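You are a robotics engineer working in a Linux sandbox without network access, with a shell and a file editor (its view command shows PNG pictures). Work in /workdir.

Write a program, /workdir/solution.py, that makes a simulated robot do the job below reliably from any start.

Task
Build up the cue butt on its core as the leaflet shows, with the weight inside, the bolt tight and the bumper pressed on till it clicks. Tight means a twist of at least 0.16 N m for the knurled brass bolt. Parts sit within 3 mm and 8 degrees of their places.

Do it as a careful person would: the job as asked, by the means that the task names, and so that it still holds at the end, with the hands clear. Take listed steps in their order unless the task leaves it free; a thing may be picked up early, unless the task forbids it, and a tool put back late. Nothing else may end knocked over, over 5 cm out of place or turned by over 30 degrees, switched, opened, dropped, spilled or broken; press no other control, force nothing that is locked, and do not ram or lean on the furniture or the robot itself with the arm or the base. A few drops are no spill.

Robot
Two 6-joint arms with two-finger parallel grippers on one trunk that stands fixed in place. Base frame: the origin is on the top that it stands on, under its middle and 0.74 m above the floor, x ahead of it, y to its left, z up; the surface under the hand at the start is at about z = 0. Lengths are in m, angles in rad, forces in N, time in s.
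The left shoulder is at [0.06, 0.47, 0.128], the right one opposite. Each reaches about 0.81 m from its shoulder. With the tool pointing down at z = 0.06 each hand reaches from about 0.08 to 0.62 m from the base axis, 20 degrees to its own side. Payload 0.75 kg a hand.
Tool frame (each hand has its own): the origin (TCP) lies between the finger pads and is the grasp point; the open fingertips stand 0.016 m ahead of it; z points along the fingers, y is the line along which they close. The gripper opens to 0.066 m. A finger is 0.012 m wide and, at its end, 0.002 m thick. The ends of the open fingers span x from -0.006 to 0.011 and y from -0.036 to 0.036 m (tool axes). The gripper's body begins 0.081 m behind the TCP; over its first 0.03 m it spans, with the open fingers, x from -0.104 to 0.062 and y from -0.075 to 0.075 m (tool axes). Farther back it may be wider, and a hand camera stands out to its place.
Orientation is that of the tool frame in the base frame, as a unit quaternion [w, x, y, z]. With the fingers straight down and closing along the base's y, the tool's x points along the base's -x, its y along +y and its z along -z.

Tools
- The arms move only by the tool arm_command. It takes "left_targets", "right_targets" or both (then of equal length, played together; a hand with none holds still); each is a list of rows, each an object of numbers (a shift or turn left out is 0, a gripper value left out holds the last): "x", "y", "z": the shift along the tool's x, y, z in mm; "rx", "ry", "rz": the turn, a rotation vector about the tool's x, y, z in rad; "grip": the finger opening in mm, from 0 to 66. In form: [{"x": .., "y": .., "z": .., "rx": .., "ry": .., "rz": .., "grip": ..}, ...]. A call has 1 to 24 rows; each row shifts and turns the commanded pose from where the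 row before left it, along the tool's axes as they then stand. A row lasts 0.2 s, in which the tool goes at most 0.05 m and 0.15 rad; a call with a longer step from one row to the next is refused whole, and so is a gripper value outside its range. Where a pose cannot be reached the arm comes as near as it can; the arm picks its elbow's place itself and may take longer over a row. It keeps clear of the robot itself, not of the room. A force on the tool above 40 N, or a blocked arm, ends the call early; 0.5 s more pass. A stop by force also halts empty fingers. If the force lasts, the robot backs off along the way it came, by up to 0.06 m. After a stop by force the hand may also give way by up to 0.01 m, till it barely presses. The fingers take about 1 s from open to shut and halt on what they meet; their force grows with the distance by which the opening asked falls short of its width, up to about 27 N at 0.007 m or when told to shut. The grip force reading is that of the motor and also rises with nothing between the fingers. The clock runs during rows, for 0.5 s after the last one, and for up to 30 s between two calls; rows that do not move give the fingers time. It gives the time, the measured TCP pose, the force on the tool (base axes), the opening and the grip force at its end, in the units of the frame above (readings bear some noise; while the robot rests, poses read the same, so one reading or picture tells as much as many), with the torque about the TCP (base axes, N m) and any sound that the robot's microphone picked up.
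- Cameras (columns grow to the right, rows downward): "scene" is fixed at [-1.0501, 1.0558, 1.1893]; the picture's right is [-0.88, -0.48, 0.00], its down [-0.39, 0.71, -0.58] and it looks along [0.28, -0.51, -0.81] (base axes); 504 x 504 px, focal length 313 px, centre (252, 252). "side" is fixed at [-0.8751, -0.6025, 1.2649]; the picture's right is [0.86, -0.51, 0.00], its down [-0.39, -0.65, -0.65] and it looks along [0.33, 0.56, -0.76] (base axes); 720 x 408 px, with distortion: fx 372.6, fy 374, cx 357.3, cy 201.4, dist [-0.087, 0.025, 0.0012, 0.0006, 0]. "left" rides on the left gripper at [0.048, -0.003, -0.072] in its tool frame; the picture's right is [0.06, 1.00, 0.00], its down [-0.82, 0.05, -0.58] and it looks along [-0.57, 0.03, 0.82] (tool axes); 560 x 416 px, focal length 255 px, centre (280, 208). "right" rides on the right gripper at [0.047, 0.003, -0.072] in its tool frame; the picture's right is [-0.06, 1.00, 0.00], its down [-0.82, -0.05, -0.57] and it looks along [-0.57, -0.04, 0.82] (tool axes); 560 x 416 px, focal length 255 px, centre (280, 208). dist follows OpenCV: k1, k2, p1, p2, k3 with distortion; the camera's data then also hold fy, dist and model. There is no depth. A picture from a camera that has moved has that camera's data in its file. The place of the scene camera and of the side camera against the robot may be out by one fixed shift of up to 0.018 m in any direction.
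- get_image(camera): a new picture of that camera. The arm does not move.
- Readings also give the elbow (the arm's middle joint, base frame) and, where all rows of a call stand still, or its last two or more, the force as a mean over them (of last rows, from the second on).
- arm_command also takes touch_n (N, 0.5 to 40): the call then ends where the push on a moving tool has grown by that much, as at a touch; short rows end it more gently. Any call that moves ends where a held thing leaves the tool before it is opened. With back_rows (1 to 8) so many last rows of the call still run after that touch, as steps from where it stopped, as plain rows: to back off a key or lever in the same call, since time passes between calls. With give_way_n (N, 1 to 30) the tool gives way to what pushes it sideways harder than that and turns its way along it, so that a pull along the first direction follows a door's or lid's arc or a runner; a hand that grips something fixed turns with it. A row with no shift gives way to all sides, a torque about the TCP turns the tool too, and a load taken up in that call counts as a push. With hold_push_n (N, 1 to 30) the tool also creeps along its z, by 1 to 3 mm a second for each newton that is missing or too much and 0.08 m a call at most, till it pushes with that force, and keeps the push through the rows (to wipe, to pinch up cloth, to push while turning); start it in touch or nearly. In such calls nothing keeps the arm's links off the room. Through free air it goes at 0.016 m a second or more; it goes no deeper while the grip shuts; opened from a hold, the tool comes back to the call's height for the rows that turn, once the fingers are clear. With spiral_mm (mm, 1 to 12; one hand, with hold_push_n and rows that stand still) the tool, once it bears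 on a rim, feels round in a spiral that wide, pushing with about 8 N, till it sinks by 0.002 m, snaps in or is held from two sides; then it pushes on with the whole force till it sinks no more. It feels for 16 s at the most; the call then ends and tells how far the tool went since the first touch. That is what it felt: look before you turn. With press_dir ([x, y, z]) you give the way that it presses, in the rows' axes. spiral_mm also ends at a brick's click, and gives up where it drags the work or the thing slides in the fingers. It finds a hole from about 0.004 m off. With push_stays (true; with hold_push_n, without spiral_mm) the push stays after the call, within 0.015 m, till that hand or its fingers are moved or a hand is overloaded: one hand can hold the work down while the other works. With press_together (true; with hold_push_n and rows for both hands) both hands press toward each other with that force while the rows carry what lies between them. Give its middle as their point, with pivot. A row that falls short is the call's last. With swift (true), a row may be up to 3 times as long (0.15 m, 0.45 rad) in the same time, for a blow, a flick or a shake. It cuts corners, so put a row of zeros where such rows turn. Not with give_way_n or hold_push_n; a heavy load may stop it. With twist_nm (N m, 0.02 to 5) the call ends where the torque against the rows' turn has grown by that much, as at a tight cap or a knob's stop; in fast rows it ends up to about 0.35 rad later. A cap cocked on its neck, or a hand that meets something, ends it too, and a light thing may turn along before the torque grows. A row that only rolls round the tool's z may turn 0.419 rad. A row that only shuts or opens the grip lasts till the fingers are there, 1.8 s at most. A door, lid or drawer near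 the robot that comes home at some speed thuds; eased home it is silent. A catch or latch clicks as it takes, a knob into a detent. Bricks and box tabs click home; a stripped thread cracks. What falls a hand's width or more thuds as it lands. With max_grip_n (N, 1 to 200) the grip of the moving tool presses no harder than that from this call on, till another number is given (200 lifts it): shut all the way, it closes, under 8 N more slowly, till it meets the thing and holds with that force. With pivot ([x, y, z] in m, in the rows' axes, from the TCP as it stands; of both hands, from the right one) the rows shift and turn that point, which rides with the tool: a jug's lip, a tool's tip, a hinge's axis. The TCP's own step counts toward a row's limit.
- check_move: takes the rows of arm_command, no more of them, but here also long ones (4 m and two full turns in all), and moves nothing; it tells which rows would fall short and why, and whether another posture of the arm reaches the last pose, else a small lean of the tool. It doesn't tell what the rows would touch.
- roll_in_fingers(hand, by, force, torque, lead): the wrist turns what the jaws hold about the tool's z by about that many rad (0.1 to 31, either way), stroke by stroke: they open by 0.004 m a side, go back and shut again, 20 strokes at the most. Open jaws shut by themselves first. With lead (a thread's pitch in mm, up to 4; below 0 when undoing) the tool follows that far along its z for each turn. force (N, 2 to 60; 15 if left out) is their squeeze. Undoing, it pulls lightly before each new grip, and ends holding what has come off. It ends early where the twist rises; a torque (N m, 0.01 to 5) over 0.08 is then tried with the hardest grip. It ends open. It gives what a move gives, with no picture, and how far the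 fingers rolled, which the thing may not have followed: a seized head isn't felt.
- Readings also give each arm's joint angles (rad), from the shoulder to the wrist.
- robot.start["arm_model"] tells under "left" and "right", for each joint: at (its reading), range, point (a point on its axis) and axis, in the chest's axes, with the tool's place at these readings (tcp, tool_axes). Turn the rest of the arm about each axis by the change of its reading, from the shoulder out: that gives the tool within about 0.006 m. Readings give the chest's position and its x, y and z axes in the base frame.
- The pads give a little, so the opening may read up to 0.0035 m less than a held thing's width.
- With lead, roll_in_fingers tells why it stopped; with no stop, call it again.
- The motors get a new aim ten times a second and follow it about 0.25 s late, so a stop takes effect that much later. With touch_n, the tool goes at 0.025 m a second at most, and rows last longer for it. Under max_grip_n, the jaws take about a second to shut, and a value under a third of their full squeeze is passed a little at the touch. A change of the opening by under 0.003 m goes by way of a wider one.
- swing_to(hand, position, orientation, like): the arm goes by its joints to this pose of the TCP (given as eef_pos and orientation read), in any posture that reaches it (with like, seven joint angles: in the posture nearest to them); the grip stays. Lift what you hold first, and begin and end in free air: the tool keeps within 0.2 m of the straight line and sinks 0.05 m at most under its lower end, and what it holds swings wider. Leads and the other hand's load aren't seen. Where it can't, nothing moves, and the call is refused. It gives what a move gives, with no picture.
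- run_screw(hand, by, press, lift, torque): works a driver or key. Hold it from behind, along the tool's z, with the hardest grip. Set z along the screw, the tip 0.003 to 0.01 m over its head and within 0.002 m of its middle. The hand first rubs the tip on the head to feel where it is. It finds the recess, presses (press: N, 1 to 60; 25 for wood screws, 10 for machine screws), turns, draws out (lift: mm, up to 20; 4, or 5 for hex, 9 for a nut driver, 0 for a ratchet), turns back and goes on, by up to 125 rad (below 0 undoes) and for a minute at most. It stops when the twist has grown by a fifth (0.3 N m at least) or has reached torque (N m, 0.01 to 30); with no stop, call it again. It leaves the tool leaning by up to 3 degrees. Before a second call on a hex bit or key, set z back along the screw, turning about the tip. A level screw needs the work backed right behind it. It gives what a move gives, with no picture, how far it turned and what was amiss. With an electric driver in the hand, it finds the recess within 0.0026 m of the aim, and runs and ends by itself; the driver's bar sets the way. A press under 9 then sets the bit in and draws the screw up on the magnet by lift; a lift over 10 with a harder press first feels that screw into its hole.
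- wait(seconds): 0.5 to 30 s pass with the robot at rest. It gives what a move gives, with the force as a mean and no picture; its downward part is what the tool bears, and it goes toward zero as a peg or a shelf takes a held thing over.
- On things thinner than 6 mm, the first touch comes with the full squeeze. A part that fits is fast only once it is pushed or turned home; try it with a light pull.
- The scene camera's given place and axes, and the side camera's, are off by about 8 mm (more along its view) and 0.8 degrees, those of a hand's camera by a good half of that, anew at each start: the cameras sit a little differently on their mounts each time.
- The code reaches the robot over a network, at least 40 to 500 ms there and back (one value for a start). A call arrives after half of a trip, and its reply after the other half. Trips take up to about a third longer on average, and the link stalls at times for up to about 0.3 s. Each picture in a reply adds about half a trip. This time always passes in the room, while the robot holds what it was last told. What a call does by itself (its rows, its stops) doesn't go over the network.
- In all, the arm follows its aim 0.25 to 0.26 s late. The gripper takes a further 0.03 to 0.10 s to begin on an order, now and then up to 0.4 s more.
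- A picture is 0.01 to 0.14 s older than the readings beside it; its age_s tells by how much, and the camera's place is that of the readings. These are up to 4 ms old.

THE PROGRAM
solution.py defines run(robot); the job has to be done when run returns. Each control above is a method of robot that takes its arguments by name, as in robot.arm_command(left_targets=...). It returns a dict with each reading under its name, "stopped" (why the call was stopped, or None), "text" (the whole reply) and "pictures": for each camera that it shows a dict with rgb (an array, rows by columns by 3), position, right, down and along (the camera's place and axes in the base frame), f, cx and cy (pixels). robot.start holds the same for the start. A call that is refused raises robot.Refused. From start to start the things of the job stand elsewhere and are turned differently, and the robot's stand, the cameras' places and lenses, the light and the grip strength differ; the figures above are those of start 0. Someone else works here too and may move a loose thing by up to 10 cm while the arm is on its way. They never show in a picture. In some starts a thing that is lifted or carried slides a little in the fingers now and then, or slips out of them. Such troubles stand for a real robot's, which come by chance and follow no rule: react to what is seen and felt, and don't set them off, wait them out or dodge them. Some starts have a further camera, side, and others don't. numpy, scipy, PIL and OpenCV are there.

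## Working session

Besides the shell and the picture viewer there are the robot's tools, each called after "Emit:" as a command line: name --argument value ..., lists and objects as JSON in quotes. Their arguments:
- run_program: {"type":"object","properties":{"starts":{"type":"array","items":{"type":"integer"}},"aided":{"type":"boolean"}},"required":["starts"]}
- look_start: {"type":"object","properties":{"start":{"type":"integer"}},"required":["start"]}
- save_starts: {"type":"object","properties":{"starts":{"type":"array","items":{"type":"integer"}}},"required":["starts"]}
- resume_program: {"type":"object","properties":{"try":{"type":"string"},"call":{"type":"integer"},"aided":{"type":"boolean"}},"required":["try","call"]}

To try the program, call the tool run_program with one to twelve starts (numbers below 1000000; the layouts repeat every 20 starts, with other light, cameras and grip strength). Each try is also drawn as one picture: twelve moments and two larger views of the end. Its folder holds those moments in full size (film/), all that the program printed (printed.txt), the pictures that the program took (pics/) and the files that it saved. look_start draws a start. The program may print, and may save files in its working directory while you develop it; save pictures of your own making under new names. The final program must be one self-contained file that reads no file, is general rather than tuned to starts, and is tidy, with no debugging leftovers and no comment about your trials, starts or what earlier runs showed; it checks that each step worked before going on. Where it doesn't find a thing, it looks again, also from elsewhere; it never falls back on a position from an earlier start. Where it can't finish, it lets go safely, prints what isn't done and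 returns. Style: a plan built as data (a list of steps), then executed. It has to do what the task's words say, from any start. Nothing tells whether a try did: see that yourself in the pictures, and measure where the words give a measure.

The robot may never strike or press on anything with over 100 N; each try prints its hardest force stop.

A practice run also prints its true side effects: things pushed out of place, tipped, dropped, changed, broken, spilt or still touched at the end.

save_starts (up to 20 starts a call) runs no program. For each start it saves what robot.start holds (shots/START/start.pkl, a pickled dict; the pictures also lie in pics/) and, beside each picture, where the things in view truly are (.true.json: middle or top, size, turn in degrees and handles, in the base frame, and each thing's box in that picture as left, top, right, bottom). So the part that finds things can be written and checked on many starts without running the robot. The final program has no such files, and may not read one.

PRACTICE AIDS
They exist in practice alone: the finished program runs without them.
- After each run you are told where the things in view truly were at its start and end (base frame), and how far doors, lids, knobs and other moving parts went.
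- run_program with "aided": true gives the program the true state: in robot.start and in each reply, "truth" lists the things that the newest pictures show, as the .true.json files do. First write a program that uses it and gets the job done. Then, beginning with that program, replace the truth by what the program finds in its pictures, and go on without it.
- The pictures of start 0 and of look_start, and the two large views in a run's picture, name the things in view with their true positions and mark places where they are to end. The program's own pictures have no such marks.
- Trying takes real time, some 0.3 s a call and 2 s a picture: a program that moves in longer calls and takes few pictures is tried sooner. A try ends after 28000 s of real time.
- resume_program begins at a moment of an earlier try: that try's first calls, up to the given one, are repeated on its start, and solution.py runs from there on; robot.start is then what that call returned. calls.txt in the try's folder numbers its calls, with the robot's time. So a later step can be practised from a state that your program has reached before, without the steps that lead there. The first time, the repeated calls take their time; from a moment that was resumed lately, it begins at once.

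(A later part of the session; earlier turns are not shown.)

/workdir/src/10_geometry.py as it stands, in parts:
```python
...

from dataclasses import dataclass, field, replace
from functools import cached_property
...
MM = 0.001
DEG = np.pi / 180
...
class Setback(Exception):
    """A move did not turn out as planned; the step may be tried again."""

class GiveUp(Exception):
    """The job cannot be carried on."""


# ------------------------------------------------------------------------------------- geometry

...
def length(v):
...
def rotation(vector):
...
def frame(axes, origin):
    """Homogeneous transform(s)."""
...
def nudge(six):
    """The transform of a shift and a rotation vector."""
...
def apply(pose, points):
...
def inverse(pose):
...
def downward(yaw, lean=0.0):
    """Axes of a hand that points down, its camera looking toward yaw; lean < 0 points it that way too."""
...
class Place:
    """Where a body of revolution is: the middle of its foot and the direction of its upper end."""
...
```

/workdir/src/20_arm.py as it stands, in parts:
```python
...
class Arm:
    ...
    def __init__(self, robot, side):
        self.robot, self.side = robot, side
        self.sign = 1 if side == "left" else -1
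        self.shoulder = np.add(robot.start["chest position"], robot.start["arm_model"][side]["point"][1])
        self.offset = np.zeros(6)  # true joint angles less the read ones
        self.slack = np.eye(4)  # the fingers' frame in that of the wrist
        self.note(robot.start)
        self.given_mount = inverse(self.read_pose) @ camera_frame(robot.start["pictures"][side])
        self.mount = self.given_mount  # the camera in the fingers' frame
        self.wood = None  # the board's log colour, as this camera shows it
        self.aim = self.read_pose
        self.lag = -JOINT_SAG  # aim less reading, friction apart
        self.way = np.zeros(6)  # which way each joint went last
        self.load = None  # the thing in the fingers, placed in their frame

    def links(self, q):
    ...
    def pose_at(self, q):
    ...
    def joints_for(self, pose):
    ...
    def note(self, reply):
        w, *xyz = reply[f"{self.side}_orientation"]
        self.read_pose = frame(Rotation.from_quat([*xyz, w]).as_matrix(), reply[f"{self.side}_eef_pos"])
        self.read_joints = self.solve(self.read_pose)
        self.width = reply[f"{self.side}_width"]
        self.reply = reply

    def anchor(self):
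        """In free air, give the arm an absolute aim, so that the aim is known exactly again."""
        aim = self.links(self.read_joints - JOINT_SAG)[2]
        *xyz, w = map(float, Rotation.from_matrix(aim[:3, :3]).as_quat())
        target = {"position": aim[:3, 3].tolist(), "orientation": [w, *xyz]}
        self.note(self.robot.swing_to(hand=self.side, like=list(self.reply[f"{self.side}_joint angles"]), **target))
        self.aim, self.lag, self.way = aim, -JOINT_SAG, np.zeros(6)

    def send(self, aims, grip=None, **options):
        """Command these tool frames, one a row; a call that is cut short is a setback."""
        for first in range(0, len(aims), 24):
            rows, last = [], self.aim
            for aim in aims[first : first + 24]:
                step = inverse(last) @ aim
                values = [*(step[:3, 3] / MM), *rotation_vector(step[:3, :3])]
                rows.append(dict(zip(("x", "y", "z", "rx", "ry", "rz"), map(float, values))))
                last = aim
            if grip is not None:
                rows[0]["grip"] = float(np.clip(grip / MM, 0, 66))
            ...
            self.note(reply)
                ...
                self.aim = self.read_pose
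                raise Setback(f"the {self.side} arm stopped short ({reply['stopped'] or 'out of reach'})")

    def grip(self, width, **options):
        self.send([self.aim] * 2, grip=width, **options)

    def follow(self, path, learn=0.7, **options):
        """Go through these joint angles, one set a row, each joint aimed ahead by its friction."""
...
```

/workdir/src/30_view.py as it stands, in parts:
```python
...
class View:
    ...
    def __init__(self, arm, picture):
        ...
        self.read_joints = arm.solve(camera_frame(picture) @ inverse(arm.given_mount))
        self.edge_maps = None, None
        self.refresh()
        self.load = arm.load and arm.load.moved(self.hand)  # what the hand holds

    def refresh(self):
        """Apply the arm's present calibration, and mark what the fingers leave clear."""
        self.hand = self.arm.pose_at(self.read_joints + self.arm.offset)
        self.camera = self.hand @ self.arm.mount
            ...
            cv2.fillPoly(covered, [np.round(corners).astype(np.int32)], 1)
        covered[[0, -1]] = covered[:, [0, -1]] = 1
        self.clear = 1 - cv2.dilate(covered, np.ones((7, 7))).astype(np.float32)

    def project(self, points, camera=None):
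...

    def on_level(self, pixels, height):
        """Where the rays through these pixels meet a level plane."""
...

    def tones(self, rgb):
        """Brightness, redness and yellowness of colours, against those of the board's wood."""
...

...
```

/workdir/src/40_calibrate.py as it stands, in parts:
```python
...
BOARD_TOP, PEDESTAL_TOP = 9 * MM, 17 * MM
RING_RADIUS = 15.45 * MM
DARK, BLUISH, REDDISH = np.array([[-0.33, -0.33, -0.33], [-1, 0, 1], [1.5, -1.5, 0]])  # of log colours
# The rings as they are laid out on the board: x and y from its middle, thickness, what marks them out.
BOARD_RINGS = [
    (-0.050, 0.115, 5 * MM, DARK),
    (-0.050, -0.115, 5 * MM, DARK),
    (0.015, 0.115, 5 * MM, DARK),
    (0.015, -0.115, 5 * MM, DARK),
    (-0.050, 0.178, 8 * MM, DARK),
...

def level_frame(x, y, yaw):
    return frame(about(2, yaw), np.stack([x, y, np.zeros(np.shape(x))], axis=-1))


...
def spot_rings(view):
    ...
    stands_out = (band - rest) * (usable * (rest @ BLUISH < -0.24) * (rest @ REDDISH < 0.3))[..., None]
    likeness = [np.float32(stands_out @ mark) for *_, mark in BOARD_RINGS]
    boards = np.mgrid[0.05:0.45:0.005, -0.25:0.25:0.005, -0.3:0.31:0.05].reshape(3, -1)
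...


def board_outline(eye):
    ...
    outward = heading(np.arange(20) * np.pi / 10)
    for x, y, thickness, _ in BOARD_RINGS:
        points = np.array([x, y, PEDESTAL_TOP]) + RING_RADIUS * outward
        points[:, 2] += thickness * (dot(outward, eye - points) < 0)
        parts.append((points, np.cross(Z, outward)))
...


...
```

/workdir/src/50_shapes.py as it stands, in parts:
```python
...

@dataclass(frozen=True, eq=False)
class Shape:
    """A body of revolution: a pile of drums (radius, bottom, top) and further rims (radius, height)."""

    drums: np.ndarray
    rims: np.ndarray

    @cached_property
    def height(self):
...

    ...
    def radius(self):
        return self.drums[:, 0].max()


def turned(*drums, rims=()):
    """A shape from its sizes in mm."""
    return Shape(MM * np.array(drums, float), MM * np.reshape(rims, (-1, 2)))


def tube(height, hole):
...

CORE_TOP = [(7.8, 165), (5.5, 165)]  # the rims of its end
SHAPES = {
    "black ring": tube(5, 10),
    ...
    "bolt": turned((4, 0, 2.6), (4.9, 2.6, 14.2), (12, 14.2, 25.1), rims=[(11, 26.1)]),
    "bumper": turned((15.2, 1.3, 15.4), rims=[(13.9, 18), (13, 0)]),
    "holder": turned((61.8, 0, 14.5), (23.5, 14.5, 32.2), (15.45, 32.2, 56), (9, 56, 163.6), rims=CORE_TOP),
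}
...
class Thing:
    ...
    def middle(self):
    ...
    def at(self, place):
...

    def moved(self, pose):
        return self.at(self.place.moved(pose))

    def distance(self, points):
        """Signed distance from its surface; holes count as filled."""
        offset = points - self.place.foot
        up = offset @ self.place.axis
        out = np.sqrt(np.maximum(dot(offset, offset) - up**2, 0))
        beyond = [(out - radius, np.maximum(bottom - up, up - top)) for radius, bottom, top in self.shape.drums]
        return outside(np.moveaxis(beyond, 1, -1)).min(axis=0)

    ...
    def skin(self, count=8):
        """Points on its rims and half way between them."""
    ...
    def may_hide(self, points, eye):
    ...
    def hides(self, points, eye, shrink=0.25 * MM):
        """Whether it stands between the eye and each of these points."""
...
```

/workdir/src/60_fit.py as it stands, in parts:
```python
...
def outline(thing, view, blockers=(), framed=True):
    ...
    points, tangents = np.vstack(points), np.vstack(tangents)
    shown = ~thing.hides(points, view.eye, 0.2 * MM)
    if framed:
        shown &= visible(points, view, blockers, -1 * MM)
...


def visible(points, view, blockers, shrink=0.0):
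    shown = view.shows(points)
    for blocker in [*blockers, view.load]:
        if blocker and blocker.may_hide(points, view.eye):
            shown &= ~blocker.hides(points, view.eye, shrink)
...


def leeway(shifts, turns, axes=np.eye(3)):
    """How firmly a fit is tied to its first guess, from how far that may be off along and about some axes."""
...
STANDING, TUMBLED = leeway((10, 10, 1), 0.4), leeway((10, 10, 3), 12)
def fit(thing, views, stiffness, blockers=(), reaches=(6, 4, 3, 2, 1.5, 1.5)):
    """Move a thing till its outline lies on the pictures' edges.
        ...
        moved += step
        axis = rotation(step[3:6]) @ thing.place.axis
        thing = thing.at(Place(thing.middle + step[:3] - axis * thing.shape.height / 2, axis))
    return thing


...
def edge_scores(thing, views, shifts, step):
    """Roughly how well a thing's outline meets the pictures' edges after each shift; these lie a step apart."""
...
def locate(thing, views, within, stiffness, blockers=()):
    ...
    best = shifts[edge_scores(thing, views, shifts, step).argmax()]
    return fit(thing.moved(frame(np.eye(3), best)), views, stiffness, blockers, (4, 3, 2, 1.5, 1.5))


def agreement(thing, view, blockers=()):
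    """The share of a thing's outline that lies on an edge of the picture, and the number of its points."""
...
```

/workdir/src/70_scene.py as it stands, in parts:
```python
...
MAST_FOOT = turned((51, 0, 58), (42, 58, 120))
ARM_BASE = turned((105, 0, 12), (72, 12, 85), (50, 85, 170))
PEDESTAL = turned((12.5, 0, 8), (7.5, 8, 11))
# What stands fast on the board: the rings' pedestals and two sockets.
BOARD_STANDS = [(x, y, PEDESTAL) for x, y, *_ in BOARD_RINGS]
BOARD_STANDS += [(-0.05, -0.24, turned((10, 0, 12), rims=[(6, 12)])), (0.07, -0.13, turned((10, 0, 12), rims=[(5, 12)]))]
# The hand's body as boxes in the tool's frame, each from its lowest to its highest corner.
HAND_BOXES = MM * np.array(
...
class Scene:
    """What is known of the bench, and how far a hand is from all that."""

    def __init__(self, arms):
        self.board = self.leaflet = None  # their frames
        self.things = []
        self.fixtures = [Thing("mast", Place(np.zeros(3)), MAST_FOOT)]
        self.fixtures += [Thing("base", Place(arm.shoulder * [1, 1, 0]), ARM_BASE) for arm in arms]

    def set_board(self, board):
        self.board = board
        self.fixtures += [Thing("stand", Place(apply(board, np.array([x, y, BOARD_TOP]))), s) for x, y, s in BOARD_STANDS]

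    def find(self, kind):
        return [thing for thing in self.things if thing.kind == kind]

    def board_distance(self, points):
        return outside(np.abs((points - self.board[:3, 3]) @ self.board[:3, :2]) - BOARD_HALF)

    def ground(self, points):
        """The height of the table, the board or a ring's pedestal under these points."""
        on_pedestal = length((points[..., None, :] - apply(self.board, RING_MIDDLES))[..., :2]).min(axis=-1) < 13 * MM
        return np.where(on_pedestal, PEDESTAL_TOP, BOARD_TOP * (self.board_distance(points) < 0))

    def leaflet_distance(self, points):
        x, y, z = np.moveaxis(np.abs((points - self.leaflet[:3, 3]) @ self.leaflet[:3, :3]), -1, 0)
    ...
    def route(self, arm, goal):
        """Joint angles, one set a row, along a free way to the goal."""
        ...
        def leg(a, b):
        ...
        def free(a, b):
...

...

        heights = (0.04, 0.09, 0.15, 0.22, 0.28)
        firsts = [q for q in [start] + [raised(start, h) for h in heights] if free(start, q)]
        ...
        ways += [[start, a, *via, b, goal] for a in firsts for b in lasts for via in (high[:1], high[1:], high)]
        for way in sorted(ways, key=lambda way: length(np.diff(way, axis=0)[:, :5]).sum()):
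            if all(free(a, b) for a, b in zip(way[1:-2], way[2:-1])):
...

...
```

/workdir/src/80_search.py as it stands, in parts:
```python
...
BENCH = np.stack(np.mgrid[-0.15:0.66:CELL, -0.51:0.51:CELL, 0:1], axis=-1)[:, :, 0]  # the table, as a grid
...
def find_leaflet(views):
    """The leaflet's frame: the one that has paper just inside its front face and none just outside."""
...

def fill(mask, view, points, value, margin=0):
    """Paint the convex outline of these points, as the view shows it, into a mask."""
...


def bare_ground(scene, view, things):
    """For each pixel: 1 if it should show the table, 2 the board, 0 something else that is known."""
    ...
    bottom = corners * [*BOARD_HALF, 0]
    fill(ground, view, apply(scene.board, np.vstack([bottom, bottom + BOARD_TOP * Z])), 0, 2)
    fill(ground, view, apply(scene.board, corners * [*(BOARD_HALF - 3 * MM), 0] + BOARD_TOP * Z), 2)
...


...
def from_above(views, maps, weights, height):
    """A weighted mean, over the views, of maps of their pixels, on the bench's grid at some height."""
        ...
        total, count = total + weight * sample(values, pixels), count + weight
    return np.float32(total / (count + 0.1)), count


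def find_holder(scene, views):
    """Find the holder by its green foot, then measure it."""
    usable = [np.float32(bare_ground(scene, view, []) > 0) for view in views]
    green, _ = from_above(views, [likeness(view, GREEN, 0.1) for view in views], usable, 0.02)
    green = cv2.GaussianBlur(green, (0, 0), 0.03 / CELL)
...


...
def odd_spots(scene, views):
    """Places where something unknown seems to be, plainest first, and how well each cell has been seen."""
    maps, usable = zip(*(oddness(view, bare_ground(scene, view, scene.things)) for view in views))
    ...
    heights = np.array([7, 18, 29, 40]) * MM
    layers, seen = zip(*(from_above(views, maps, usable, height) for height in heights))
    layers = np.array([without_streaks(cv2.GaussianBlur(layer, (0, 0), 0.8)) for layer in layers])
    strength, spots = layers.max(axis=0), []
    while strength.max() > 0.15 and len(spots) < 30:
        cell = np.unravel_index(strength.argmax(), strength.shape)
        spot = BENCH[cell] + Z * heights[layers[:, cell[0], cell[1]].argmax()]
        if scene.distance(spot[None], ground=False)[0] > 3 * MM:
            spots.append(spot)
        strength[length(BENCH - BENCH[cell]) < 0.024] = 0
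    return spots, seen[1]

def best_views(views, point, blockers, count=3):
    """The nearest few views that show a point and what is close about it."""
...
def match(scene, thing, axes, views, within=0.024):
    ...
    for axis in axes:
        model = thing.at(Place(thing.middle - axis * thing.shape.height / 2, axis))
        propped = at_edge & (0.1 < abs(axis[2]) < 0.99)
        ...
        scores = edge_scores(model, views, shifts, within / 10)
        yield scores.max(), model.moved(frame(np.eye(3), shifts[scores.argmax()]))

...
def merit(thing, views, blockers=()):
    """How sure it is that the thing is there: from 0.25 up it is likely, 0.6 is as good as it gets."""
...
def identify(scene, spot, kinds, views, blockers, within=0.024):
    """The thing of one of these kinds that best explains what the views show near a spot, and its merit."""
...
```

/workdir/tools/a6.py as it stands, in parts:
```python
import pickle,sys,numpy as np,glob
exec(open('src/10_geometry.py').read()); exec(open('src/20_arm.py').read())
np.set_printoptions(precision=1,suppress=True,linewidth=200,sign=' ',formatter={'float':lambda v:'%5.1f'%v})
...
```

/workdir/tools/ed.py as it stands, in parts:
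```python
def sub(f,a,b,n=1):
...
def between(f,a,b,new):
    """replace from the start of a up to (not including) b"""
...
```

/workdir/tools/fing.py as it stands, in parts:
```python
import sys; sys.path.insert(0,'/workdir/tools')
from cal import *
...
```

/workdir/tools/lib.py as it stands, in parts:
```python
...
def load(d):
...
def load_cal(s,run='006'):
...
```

```bash
cd /workdir; cat > tools/t21.py <<'EOF'
from lib import *
LOOSE=['sleeve','cap','weight','bolt','bumper']
for s in sys.argv[1:]:
    arms,views,ts=load_cal(s); t=time.time(); sc=Scene(arms); sc.set_board(ts.board)
    sc.leaflet=find_leaflet(views); h=find_holder(sc,views); sc.things=[h]
    sc.things+=[u for u in ts.things if 'ring' in u.kind]
    print(s,'rings',*['%.2f'%merit(fit(u,best_views(views,u.middle,[h]),STANDING,[h]),best_views(views,u.middle,[h]),[h]) for u in sc.things[1:]])
    spots,seen=odd_spots(sc,views); o=[]
    for p in spots[:12]:
        u=min(ts.things,key=lambda u:length(u.middle-p)); d=length((u.middle-p)[:2])
        vs=best_views(views,p,sc.things,4)
        if not vs: o.append('noview'); continue
        th,m=identify(sc,p,LOOSE,vs,sc.things)
        o.append((f'{u.kind.upper()}{d/MM:.0f}/T{u.true_tilt}' if d<.03 else '(%d,%d)'%tuple(p[:2]*100))+f'={th.kind}:{m:.2f}'+(f'/{length(th.middle-u.middle)/MM:.0f}mm/T{th.place.tilt/DEG:.0f}' if d<.03 else ''))
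    print(s,round(time.time()-t,1),*o,flush=True)
EOF
(python tools/t21.py 0 1 3 4 5 > v/o1.txt 2>&1 &  python tools/t21.py 6 7 8 9 10 > v/o2.txt 2>&1; wait); cat v/o1.txt v/o2.txt
```

```text
0 rings 0.73 0.67 0.74 0.69 0.71 0.73 0.79 0.84
0 102.2 BUMPER1/T0=bumper:0.72/1mm/T0 CAP7/T0=cap:0.78/1mm/T0 SLEEVE6/T0=sleeve:0.62/1mm/T0 CAP17/T0=cap:0.78/2mm/T0 BOLT9/T0=bolt:0.55/1mm/T0 SLEEVE18/T0=sleeve:0.59/1mm/T0 (-1,40)=weight:0.31 BLACK RING12/T0=bumper:0.48/1mm/T11 (-4,42)=bumper:0.22 (10,-36)=weight:0.25 WEIGHT3/T0=weight:0.71/1mm/T0 (16,-42)=bumper:0.25
1 rings 0.70 0.68 0.71 0.72 0.71 0.72 0.73 0.80
1 123.0 SLEEVE5/T0=sleeve:0.72/1mm/T0 BUMPER4/T21=bumper:0.70/1mm/T20 CAP11/T21=cap:0.85/1mm/T20 CAP15/T21=cap:0.81/1mm/T21 BOLT5/T0=bolt:0.51/0mm/T0 (10,-36)=bumper:0.29 WEIGHT2/T0=weight:0.61/0mm/T0 (16,-42)=bumper:0.28 SLEEVE20/T0=sleeve:0.66/1mm/T0 (16,42)=weight:0.32 (2,-36)=weight:0.25 (13,-38)=bumper:0.31
3 rings 0.67 0.72 0.66 0.71 0.69 0.73 0.75 0.78
3 98.2 BUMPER3/T0=bumper:0.67/1mm/T0 SLEEVE9/T0=sleeve:0.64/1mm/T0 SLEEVE18/T0=sleeve:0.67/1mm/T0 CAP4/T0=cap:0.78/2mm/T0 WEIGHT2/T0=weight:0.64/0mm/T0 BOLT4/T0=bolt:0.56/1mm/T0 (24,-5)=bolt:0.46 CAP21/T0=cap:0.79/2mm/T0 (-3,-40)=bumper:0.36 (2,-36)=weight:0.33 (10,-36)=weight:0.23 (4,-3)=bolt:0.32
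4 rings 0.61 0.70 0.69 0.75 0.71 0.65 0.66 0.68
4 72.1 BUMPER7/T169=bumper:0.55/1mm/T15 CAP12/T25=cap:0.76/1mm/T24 SLEEVE9/T0=sleeve:0.66/1mm/T0 SLEEVE16/T0=sleeve:0.62/1mm/T0 CAP14/T25=cap:0.76/1mm/T24 WEIGHT1/T0=weight:0.57/3mm/T0 BOLT4/T0=bolt:0.56/3mm/T0 SLEEVE19/T0=sleeve:0.66/1mm/T0 (16,-42)=bumper:0.24 (16,-51)=sleeve:0.30 BUMPER23/T169=bumper:0.56/1mm/T169 (16,42)=weight:0.24
5 rings 0.72 0.74 0.68 0.75 0.67 0.65 0.74 0.77
5 55.9 BUMPER5/T0=bumper:0.71/2mm/T0 CAP8/T0=cap:0.80/2mm/T0 CAP16/T0=cap:0.80/2mm/T0 WEIGHT1/T0=weight:0.56/2mm/T0 BOLT6/T0=bolt:0.53/2mm/T0 SLEEVE14/T0=sleeve:0.69/2mm/T0 SLEEVE10/T0=sleeve:0.66/2mm/T0 (16,42)=weight:0.21 BUMPER26/T0=bumper:0.73/2mm/T0 (16,-42)=bumper:0.31 (10,-36)=bumper:0.21 (2,-36)=bolt:0.23
6 rings 0.65 0.74 0.68 0.70 0.68 0.71 0.75 0.77
6 111.1 BUMPER4/T0=bumper:0.73/2mm/T0 SLEEVE8/T0=sleeve:0.62/1mm/T0 CAP5/T0=cap:0.79/2mm/T0 BOLT12/T0=bolt:0.59/2mm/T0 CAP19/T0=cap:0.79/2mm/T0 SLEEVE16/T0=sleeve:0.62/1mm/T0 (16,-42)=bumper:0.27 SLEEVE26/T0=sleeve:0.65/1mm/T0 SLEEVE24/T0=sleeve:0.62/1mm/T0 WEIGHT1/T0=weight:0.61/1mm/T0 (24,-6)=bolt:0.38 (1,36)=weight:0.23
7 rings 0.64 0.67 0.64 0.59 0.67 0.62 0.71 0.79
7 117.9 BUMPER10/T23=bumper:0.57/6mm/T21 SLEEVE8/T0=sleeve:0.65/1mm/T0 CAP9/T0=cap:0.53/0mm/T0 BOLT7/T0=bolt:0.44/0mm/T0 CAP16/T0=cap:0.54/1mm/T0 SLEEVE17/T0=sleeve:0.67/1mm/T0 CAP20/T0=cap:0.54/1mm/T0 WEIGHT3/T0=weight:0.27/2mm/T0 BUMPER14/T23=bumper:0.50/5mm/T164 (16,42)=weight:0.25 (24,-5)=bolt:0.44 BUMPER21/T23=bumper:0.57/6mm/T21
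8 rings 0.70 0.75 0.75 0.70 0.73 0.67 0.79 0.83
8 102.5 SLEEVE12/T90=sleeve:0.67/0mm/T90 BUMPER10/T0=bumper:0.68/2mm/T0 SLEEVE15/T90=sleeve:0.69/1mm/T90 CAP10/T0=cap:0.61/0mm/T0 SLEEVE25/T90=sleeve:0.67/0mm/T90 CAP14/T0=cap:0.59/0mm/T0 SLEEVE20/T90=sleeve:0.67/0mm/T90 WEIGHT1/T0=weight:0.55/1mm/T1 BOLT8/T0=bolt:0.38/2mm/T0 (37,31)=sleeve:0.65 BUMPER15/T0=bumper:0.68/2mm/T0 (16,42)=weight:0.28
9 rings 0.68 0.75 0.63 0.65 0.72 0.63 0.74 0.80
9 70.7 CAP10/T0=cap:0.68/1mm/T0 SLEEVE8/T0=sleeve:0.60/1mm/T0 CAP14/T0=cap:0.68/1mm/T0 BUMPER9/T0=bumper:0.66/1mm/T0 SLEEVE16/T0=sleeve:0.59/1mm/T0 WEIGHT1/T0=weight:0.56/1mm/T0 BOLT4/T0=bolt:0.61/1mm/T0 BUMPER16/T0=bumper:0.64/1mm/T180 (16,42)=weight:0.33 (24,-6)=bolt:0.45 SLEEVE20/T0=sleeve:0.72/1mm/T0 (16,50)=weight:0.39
10 rings 0.76 0.68 0.75 0.64 0.77 0.71 0.84 0.81
10 59.9 SLEEVE2/T0=sleeve:0.72/1mm/T0 BUMPER4/T0=bumper:0.70/2mm/T0 WEIGHT2/T0=weight:0.61/2mm/T0 CAP13/T0=cap:0.78/2mm/T0 BOLT12/T62=bolt:0.54/6mm/T156 SLEEVE23/T0=sleeve:0.75/1mm/T0 (39,-9)=bolt:0.52 CAP12/T0=cap:0.79/2mm/T0 (-12,-4)=weight:0.19 SLEEVE26/T0=sleeve:0.72/1mm/T0 (-13,-6)=weight:0.15 SLEEVE25/T0=sleeve:0.73/2mm/T0
```

```bash
cd /workdir; cat > tools/t22.py <<'EOF'
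import pickle,glob,numpy as np
for d in sorted(glob.glob('runs/006*')+glob.glob('runs/009*')+glob.glob('runs/010*')):
    log=pickle.load(open(d+'/log.pkl','rb')); last={}; out=[]
    for e in log:
        for o in e['res'].get('truth',[]) or []:
            if 'black ring' in o['name'] or 'checked' in o['name']: continue
            c=np.array(o['centre']); p=last.get(o['name'])
            if p is not None and np.linalg.norm(c-p)>.006 and c[2]<p[2]+.004 and p[2]<.04 or p is not None and 'holder' in o['name'] and np.linalg.norm(c-p)>.006: out.append((e.get('n'),o['name'][:10],np.round((c-p)*1000)))
            last[o['name']]=c
    print(d,out,[ (e['n'],e['res']['stopped']) for e in log if e['res'].get('stopped')][:3])
EOF
python tools/t22.py; grep -h load runs/010_start*/notes.txt | awk '{print}' | cut -c1-110 | sed -n '1~9p' | head -14; grep -h -E "shut|pick" runs/01[034]*/notes.txt | cut -c1-70 | sed -n '1~7p'
```

```text
runs/006_start0 [] []
runs/006_start1 [] []
runs/006_start10 [] []
runs/006_start3 [] []
runs/006_start4 [] []
runs/006_start5 [] []
runs/006_start6 [] []
runs/006_start7 [] []
runs/006_start8 [] []
runs/006_start9 [] []
runs/009_start12 [] []
runs/009_start2 [] []
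runs/009_start8 [] []
runs/010_start12 [] []
runs/010_start2 [] []
runs/010_start6 [] [(245, "stopped in row 4 (left hand): the force on the tool changed by as much as was asked; the commanded pose now lies on the row's line, as far along as the tool got")]
64 load [ 1.7 -0.   8.5] [ 0.4 -0.   0.4] [ -1.2  -0.  -57.3] (0.60 91) 29.10
119 load [ 3.5 -0.  11.1] [-0.1 -0.   0.1] [ -1.5   0.5 -57.3] (0.66 95) 29.70
174 load [3.  0.  9.9] [ 0. -0. -0.] [  1.    0.7 -57.3] (0.62 94) 28.90
241 load [3.5 0.  8.8] [ 0.2 -0.1 -0.4] [  8.4   0.7 -56.7] (0.65 95) 29.70
65 load [ 1.1 -0.  11.6] [-0.9 -0.   1.1] [ -0.9  -0.3 -57.3] (0.69 90) 28.80
120 load [ 2.  -0.  12.4] [ 0.2 -0.  -0.4] [ -0.7  -0.6 -57.3] (0.61 94) 29.90
174 load [ 5.5 -0.  12.4] [-0. -0.  0.] [-11.6  -0.5 -56.1] (0.55 98) 29.10
236 load [ 4.5 -0.  11.4] [ 0. -0. -0.] [-11.3  -0.4 -56.2] (0.52 94) 29.10
78 load [2.7 0.  9.9] [ 0.2 -0.2 -0.2] [  0.6   1.6 -57.3] (0.69 91) 29.20
150 load [-1.7  0.  13.2] [0.9 0.  0.5] [ 27.5   1.  -50.3] (0.65 65) 29.00
207 load [ 3.3 -0.2 10.3] [-0.  -0.2  0.3] [  8.7  -1.9 -56.6] (0.59 95) 29.00
263 load [ 2.3  0.  11.8] [-0.   0.   0.1] [  0.9  -0.1 -57.3] (0.61 92) 29.30
57 pick black ring [0.  0.4 2.5] (0.70 97)
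112 pick black ring [0.  0.2 2.2] (0.76 106)
168 shut [-0.2 -0.6  1.7] 28.90 32.80
250 pick red ring [0.2 0.2 2.2] (0.78 95)
60 pick black ring [ 0.5 -1.6  2.2] (0.77 106)
116 shut [-0.5 -0.5 -0.9] 29.90 32.70
187 pick checked ring [-0.2  0.1  4.8] (0.80 80)
248 pick red ring [ 0.7 -1.3  0.9] (0.66 107)
64 shut [-0.5  0.3  2.1] 29.20 32.70
143 pick sleeve [-0.9 -0.4  1.1] (0.68 90)
199 pick checked ring [-1.1 -0.2  4.4] (0.75 99)
257 shut [ 0.1 -0.2 -0.3] 29.30 32.40
5 pick weight [2.  0.1 0.2] (0.69 40)
```

```bash
cd /workdir; python - <<'EOF'
import pickle
log=pickle.load(open('runs/018_start12/log.pkl','rb'))
e=[e for e in log if 'snap' in e['res'].get('text','')][0]; print({k:(v if k in('heard','sound','stopped') else '') for k,v in e['res'].items()}); print(e['res']['text'][-200:])
print([ (k) for k in [e for e in log if e['kind']=='get_image'][0]['res']])
EOF
mkdir -p old; cp -r src old/src_a
python - <<'EOF'
import sys; sys.path.insert(0,'/workdir/tools')
from ed import *
import os
os.rename('/workdir/src/50_shapes.py','/workdir/src/15_shapes.py')
# ---- geometry / shapes
sub('src/10_geometry.py','''class GiveUp(Exception):
    """The job cannot be carried on."""


''','')
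sub('src/10_geometry.py',"from dataclasses import","import re\nfrom dataclasses import")
sub('src/15_shapes.py',"things\n\n\n@dataclass","things\n\nRING_RADIUS = 15.45 * MM\nSEAT, CORE_HEIGHT = 56 * MM, 165 * MM  # where the first ring sits and the core ends, above the holder's foot\nBOLT_SHANK = 14.2 * MM\n\n\n@dataclass")
sub('src/15_shapes.py',"    rims: np.ndarray\n","    rims: np.ndarray\n    lowest: float = -np.inf  # edges below this height are not looked for\n")
sub('src/15_shapes.py',"        return self.drums[:, 0].max()\n",'''        return self.drums[:, 0].max()

    def raised(self, height):
        return Shape(self.drums + [0, height, height], self.rims + [0, height])

    def joined(self, other):
        return Shape(np.vstack([self.drums, other.drums]), np.vstack([self.rims, other.rims]))
''')
sub('src/15_shapes.py',"CORE_TOP = [(7.8, 165), (5.5, 165)]  # the rims of its end\n","CORE_END = turned((9, 163, 163.6), rims=[(7.8, 165), (5.5, 165)])\n")
sub('src/15_shapes.py',"(9, 56, 163.6), rims=CORE_TOP),","(9, 56, 163.6), rims=CORE_END.rims / MM),")
sub('src/15_shapes.py','rims=[(13.9, 18), (13, 0)]','rims=[(13.9, 18), (13, 0)]')
sub('src/15_shapes.py',"    def moved(self, pose):\n        return self.at(self.place.moved(pose))\n","""    def moved(self, pose):
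        return self.at(self.place.moved(pose))

    def shifted(self, shift):
        return self.at(Place(self.place.foot + shift, self.place.axis))

    def pointed(self, axis):
        \"\"\"Turned about its middle, so that it has this axis.\"\"\"
        return self.at(Place(self.middle - axis * self.shape.height / 2, axis))
""")
# ---- calibration
sub('src/40_calibrate.py',"RING_RADIUS = 15.45 * MM\n","")
between('src/40_calibrate.py',"# The rings as they are laid out","def level_frame",'''MARKS = {"black ring": DARK, "checked ring": DARK, "red ring": REDDISH, "blue ring": BLUISH}
# The rings as they are laid out on the board, with x and y from its middle.
BOARD_RINGS = [
    Thing(kind, Place(np.array([x, y, PEDESTAL_TOP])))
    for kind, x, y in [
        ("black ring", -0.050, 0.115),
        ("black ring", -0.050, -0.115),
        ("black ring", 0.015, 0.115),
        ("black ring", 0.015, -0.115),
        ("checked ring", -0.050, 0.178),
        ("checked ring", -0.050, -0.178),
        ("red ring", 0.015, 0.178),
        ("blue ring", -0.030, 0.241),
    ]
]
RING_MIDDLES = np.array([ring.middle for ring in BOARD_RINGS])


''')
sub('src/40_calibrate.py',"stands_out @ mark) for *_, mark in BOARD_RINGS]","stands_out @ MARKS[ring.kind]) for ring in BOARD_RINGS]")
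sub('src/40_calibrate.py',"""    for x, y, thickness, _ in BOARD_RINGS:
        points = np.array([x, y, PEDESTAL_TOP]) + RING_RADIUS * outward
        points[:, 2] += thickness * (""","""    for ring in BOARD_RINGS:
        points = ring.place.foot + RING_RADIUS * outward
        points[:, 2] += ring.shape.height * (""")
# ---- arm
sub('src/20_arm.py',"        self.note(robot.start)\n","        self.sounds = []\n        self.note(robot.start)\n")
sub('src/20_arm.py',"        self.load = None  # the thing in the fingers, placed in their frame\n","        self.load = self.grasped = None  # the thing in the fingers' frame, as last seen and as first gripped\n")
sub('src/20_arm.py',"        self.reply = reply\n","""        self.twist = reply[f"{self.side}_torque"][2]  # about the vertical, in N m
        self.angles = list(reply[f"{self.side}_joint angles"])
        self.sounds += re.findall(r"snap|click", " ".join(re.findall(r"heard:.*", reply.get("text", ""))))
        self.reply = reply  #dbg

    def holds(self, thing):
        return -5 * MM < self.width - 2 * thing.shape.radius < 2 * MM
""")
sub('src/20_arm.py',"""like=list(self.reply[f"{self.side}_joint angles"]), **target""","like=self.angles, **target")
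sub('src/20_arm.py',"""'out of reach'})")
""","""'out of reach'})")
            if self.load and not self.holds(self.load):
                raise Setback(f"the {self.load.kind} slipped out of the fingers")
""")
sub('src/20_arm.py',"        self.send([self.aim] * 2, grip=width, **options)\n",'''        self.send([self.aim] * 5, grip=width)

    def close_on(self, thing):
        self.grip(2 * thing.shape.radius - 8 * MM)
        return self.holds(thing)

    def roll(self, angle, advance=0.0):
        """Turn the hand about its own axis, going along it meanwhile; then rest for a steady reading."""
        count = int(abs(angle) / 0.145) + 1
        aims = [self.aim @ nudge(np.array([0, 0, advance, 0, 0, angle]) * k / count) for k in range(1, count + 1)]
        self.send(aims + aims[-1:] * 2)
''')
sub('src/20_arm.py',"    def grip(self, width, **options):","    def grip(self, width):")
# ---- view
sub('src/30_view.py',"        self.edge_maps = None, None\n        self.refresh()\n        self.load = arm.load and arm.load.moved(self.hand)  # what the hand holds\n","        self.refresh(arm.load)\n")
sub('src/30_view.py','''    def refresh(self):
        """Apply the arm's present calibration, and mark what the fingers leave clear."""
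''','''    def refresh(self, load=None):
        """Apply the arm's present calibration, and mark what the fingers and their load leave clear."""
        self.edge_maps = None, None
''')
sub('src/30_view.py',"        covered[[0, -1]] =","        if load:\n            self.fill(covered, load.moved(self.hand).skin(16), 1)\n        covered[[0, -1]] =")
between('src/30_view.py',"    def on_level(","    def tones(",'''    def fill(self, mask, points, value, margin=0):
        """Paint the convex outline of these points into a mask."""
        depth = (points - self.eye) @ self.camera[:3, 2] - 0.02
        near, far = points[depth <= 0], points[depth > 0]
        share = depth[depth <= 0, None] / (depth[depth <= 0, None] - depth[depth > 0])
        points = np.vstack([far, (near[:, None] + share[..., None] * (far - near[:, None])).reshape(-1, 3)])
        if len(far):
            hull = cv2.convexHull(np.round(self.project(points)).astype(np.int32))
            cv2.fillConvexPoly(mask, hull, value)
            if margin:
                cv2.polylines(mask, [hull], True, value, 2 * margin + 1)

''')
# ---- fit
sub('src/60_fit.py',"    for blocker in [*blockers, view.load]:\n        if blocker and blocker.may_hide(points, view.eye):","    for blocker in blockers:\n        if blocker.may_hide(points, view.eye):")
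sub('src/60_fit.py',"    shown = ~thing.hides(points, view.eye, 0.2 * MM)\n","    shown = ~thing.hides(points, view.eye, 0.2 * MM) & ((points - place.foot) @ place.axis > shape.lowest)\n")
sub('src/60_fit.py',"""        axis = rotation(step[3:6]) @ thing.place.axis
        thing = thing.at(Place(thing.middle + step[:3] - axis * thing.shape.height / 2, axis))
""","""        thing = thing.shifted(step[:3]).pointed(rotation(step[3:6]) @ thing.place.axis)
""")
sub('src/60_fit.py',"fit(thing.moved(frame(np.eye(3), best)), views","fit(thing.shifted(best), views")
open('/workdir/src/60_fit.py','a').write('''

def measure_load(view, blockers=()):
    """Measure how the load lies in the fingers: as it was gripped, unless it has plainly slid or swivelled."""
    arm, axes = view.arm, view.hand[:3, :3]
    view.refresh()
    grasped = arm.grasped.moved(view.hand)
    held = fit(grasped, [view], leeway((1, 0.4, 0.7), (1, 2.5, 1), axes), blockers)
    shifts = MM * np.mgrid[-8:9, 0:1, -8:13].reshape(3, -1).T @ axes.T
    guesses = []
    for swivel in DEG * np.arange(-32, 33, 8):
        guess = grasped.pointed(rotation(swivel * axes[:, 1]) @ grasped.place.axis)
        scores = edge_scores(guess, [view], shifts, 1 * MM) * (1 - 10 * length(shifts) - 0.2 * abs(swivel))
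        guesses.append((scores.max(), guess.shifted(shifts[scores.argmax()])))
    guess = max(guesses, key=lambda entry: entry[0])[1]
    slid = fit(guess, [view], leeway((1.5, 0.6, 1.5), (2, 5, 2), axes), blockers, (4, 3, 2, 1.5, 1.5))
    own = lambda t: (t.moved(inverse(view.hand)).middle - arm.grasped.middle) / MM  #dbg
    note("load", arm.grasped.middle / MM, own(held), held.moved(inverse(view.hand)).place.axis[:2] / DEG, agreement(held, view, blockers), "slid", own(slid), slid.moved(inverse(view.hand)).place.axis[:2] / DEG, agreement(slid, view, blockers), arm.width / MM, truly(held))  #dbg
    if agreement(slid, view, blockers)[0] > max(0.4, agreement(held, view, blockers)[0] + 0.1):
        note("SLID")  #dbg
        held, arm.grasped = slid, slid.moved(inverse(view.hand))
    arm.load = held.moved(inverse(view.hand))
    view.refresh(arm.load)
    return held
''')
# ---- search
between('src/80_search.py',"def fill(","def bare_ground","")
s=open('/workdir/src/80_search.py').read()
s=s.replace("fill(ground, view, ","view.fill(ground, ")
s=s.replace("model = thing.at(Place(thing.middle - axis * thing.shape.height / 2, axis))","model = thing.pointed(axis)").replace("model.moved(frame(np.eye(3), shifts[scores.argmax()]))","model.shifted(shifts[scores.argmax()])")
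s=s.replace("first, and how well each cell has been seen.","first.").replace("layers, seen = zip(*(from_above(views, maps, usable, height) for height in heights))","layers = [from_above(views, maps, usable, height) for height in heights]").replace("return spots, seen[1]","return spots").replace("(count + 0.1)), count","(count + 0.1))").replace("green, _ = from_above","green = from_above")
s=s.replace("""        spot = BENCH[cell] + Z * heights[layers[:, cell[0], cell[1]].argmax()]
        if scene.distance(spot[None], ground=False)[0] > 3 * MM:
            spots.append(spot)
""","""        spots.append(BENCH[cell] + Z * heights[layers[:, cell[0], cell[1]].argmax()])
""").replace("len(spots) < 30","len(spots) < 40")
open('/workdir/src/80_search.py','w').write(s)
# ---- scene
sub('src/70_scene.py',"ARM_BASE = turned((105, 0, 12),","ARM_BASE = turned((105, 0, 12),")
sub('src/70_scene.py',"[(x, y, PEDESTAL) for x, y, *_ in BOARD_RINGS]","[(x, y, PEDESTAL) for x, y, _ in RING_MIDDLES]")
between('src/70_scene.py',"    def __init__(self, arms):","    def board_distance",'''    def __init__(self, arms):
        self.arms = arms
        self.board = self.leaflet = None  # their frames
        self.things, self.fixtures = [], []

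    def furnish(self, board, leaflet):
        self.board, self.leaflet = board, leaflet
        self.fixtures = [Thing("mast", Place(np.zeros(3)), MAST_FOOT)]
        self.fixtures += [Thing("base", Place(arm.shoulder * [1, 1, 0]), ARM_BASE) for arm in self.arms]
        self.fixtures += [Thing("stand", Place(apply(board, np.array([x, y, BOARD_TOP]))), s) for x, y, s in BOARD_STANDS]

    def find(self, kind):
        return [thing for thing in self.things if thing.kind == kind]

    def others(self, thing):
        return [other for other in self.things if other is not thing]

    @property
    def holder(self):
        return self.find("holder")[0]

''')
between('src/70_scene.py',"        for way in sorted(ways",None,'''        for way in sorted(ways, key=effort):
            if all(free(a, b) for a, b in zip(way[1:-2], way[2:-1])):
                return np.vstack([leg(a, b) for a, b in zip(way, way[1:]) if a is not b])
        raise Setback(f"no free way for the {arm.side} arm")

    def travel(self, arm, pose, **options):
        """Bring a hand to a pose, with the other one out of the way."""
        for other in self.arms:
            if other is not arm:
                self.park(other)
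        arm.follow(self.route(arm, arm.joints_for(pose)), **options)

    def park(self, arm):
        pose = frame(downward(0), PARKED * [1, arm.sign, 1])
        if length((arm.pose - pose)[:3, 3]) > 0.03:
            arm.follow(self.route(arm, arm.joints_for(pose)))
''')
sub('src/70_scene.py',"        heights = (0.04,",'''        def effort(way):
            """Its length; a long way should also pass high over the bench, where things may have been moved."""
            points = arm.pose_at(np.array(way))[:, :3, 3]
            cruise = min(0.04 + length((points[-1] - points[0])[:2]), CRUISE)
            return length(np.diff(way, axis=0)[:, :5]).sum() + 20 * np.maximum(cruise - points[1:-1, 2], 0).sum()

        heights = (0.04,''')
sub('src/70_scene.py',"# The hand's body as boxes","PARKED, CRUISE = np.array([0.28, 0.47, 0.315]), 0.21\n# The hand's body as boxes")
EOF
grep -n "ARM_BASE" src/*.py
```

```text
{'stopped': None, 'text': '', 'time_s': '', 'left_eef_pos': '', 'left_orientation': '', 'left_ft_force': '', 'left_mean force': '', 'left_torque': '', 'left_width': '', 'left_gripper_force': '', 'left_joint angles': '', 'left_elbow': '', 'right_eef_pos': '', 'right_orientation': '', 'right_ft_force': '', 'right_mean force': '', 'right_torque': '', 'right_width': '', 'right_gripper_force': '', 'right_joint angles': '', 'right_elbow': '', "right joints allow a turn about the tool's z of": '', 'chest position': '', 'chest axes': '', 'heard': 'snap', 'truth': '', 'pictures': ''}
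0.1269, -0.2627, 0.3453]
right joints allow a turn about the tool's z of: [5.585, -0.349]
chest position: [0.0, -0.0, 0.128]
chest axes: [[1.0, 0.0, 0.0], [0.0, 1.0, 0.0], [0.0, 0.0, 1.0]]
heard: snap
['stopped', 'text', 'taken', 'truth', 'pictures']
src/70_scene.py:9:ARM_BASE = turned((105, 0, 12), (72, 12, 85), (50, 85, 170))
src/70_scene.py:57:        self.fixtures += [Thing("base", Place(arm.shoulder * [1, 1, 0]), ARM_BASE) for arm in self.arms]
```

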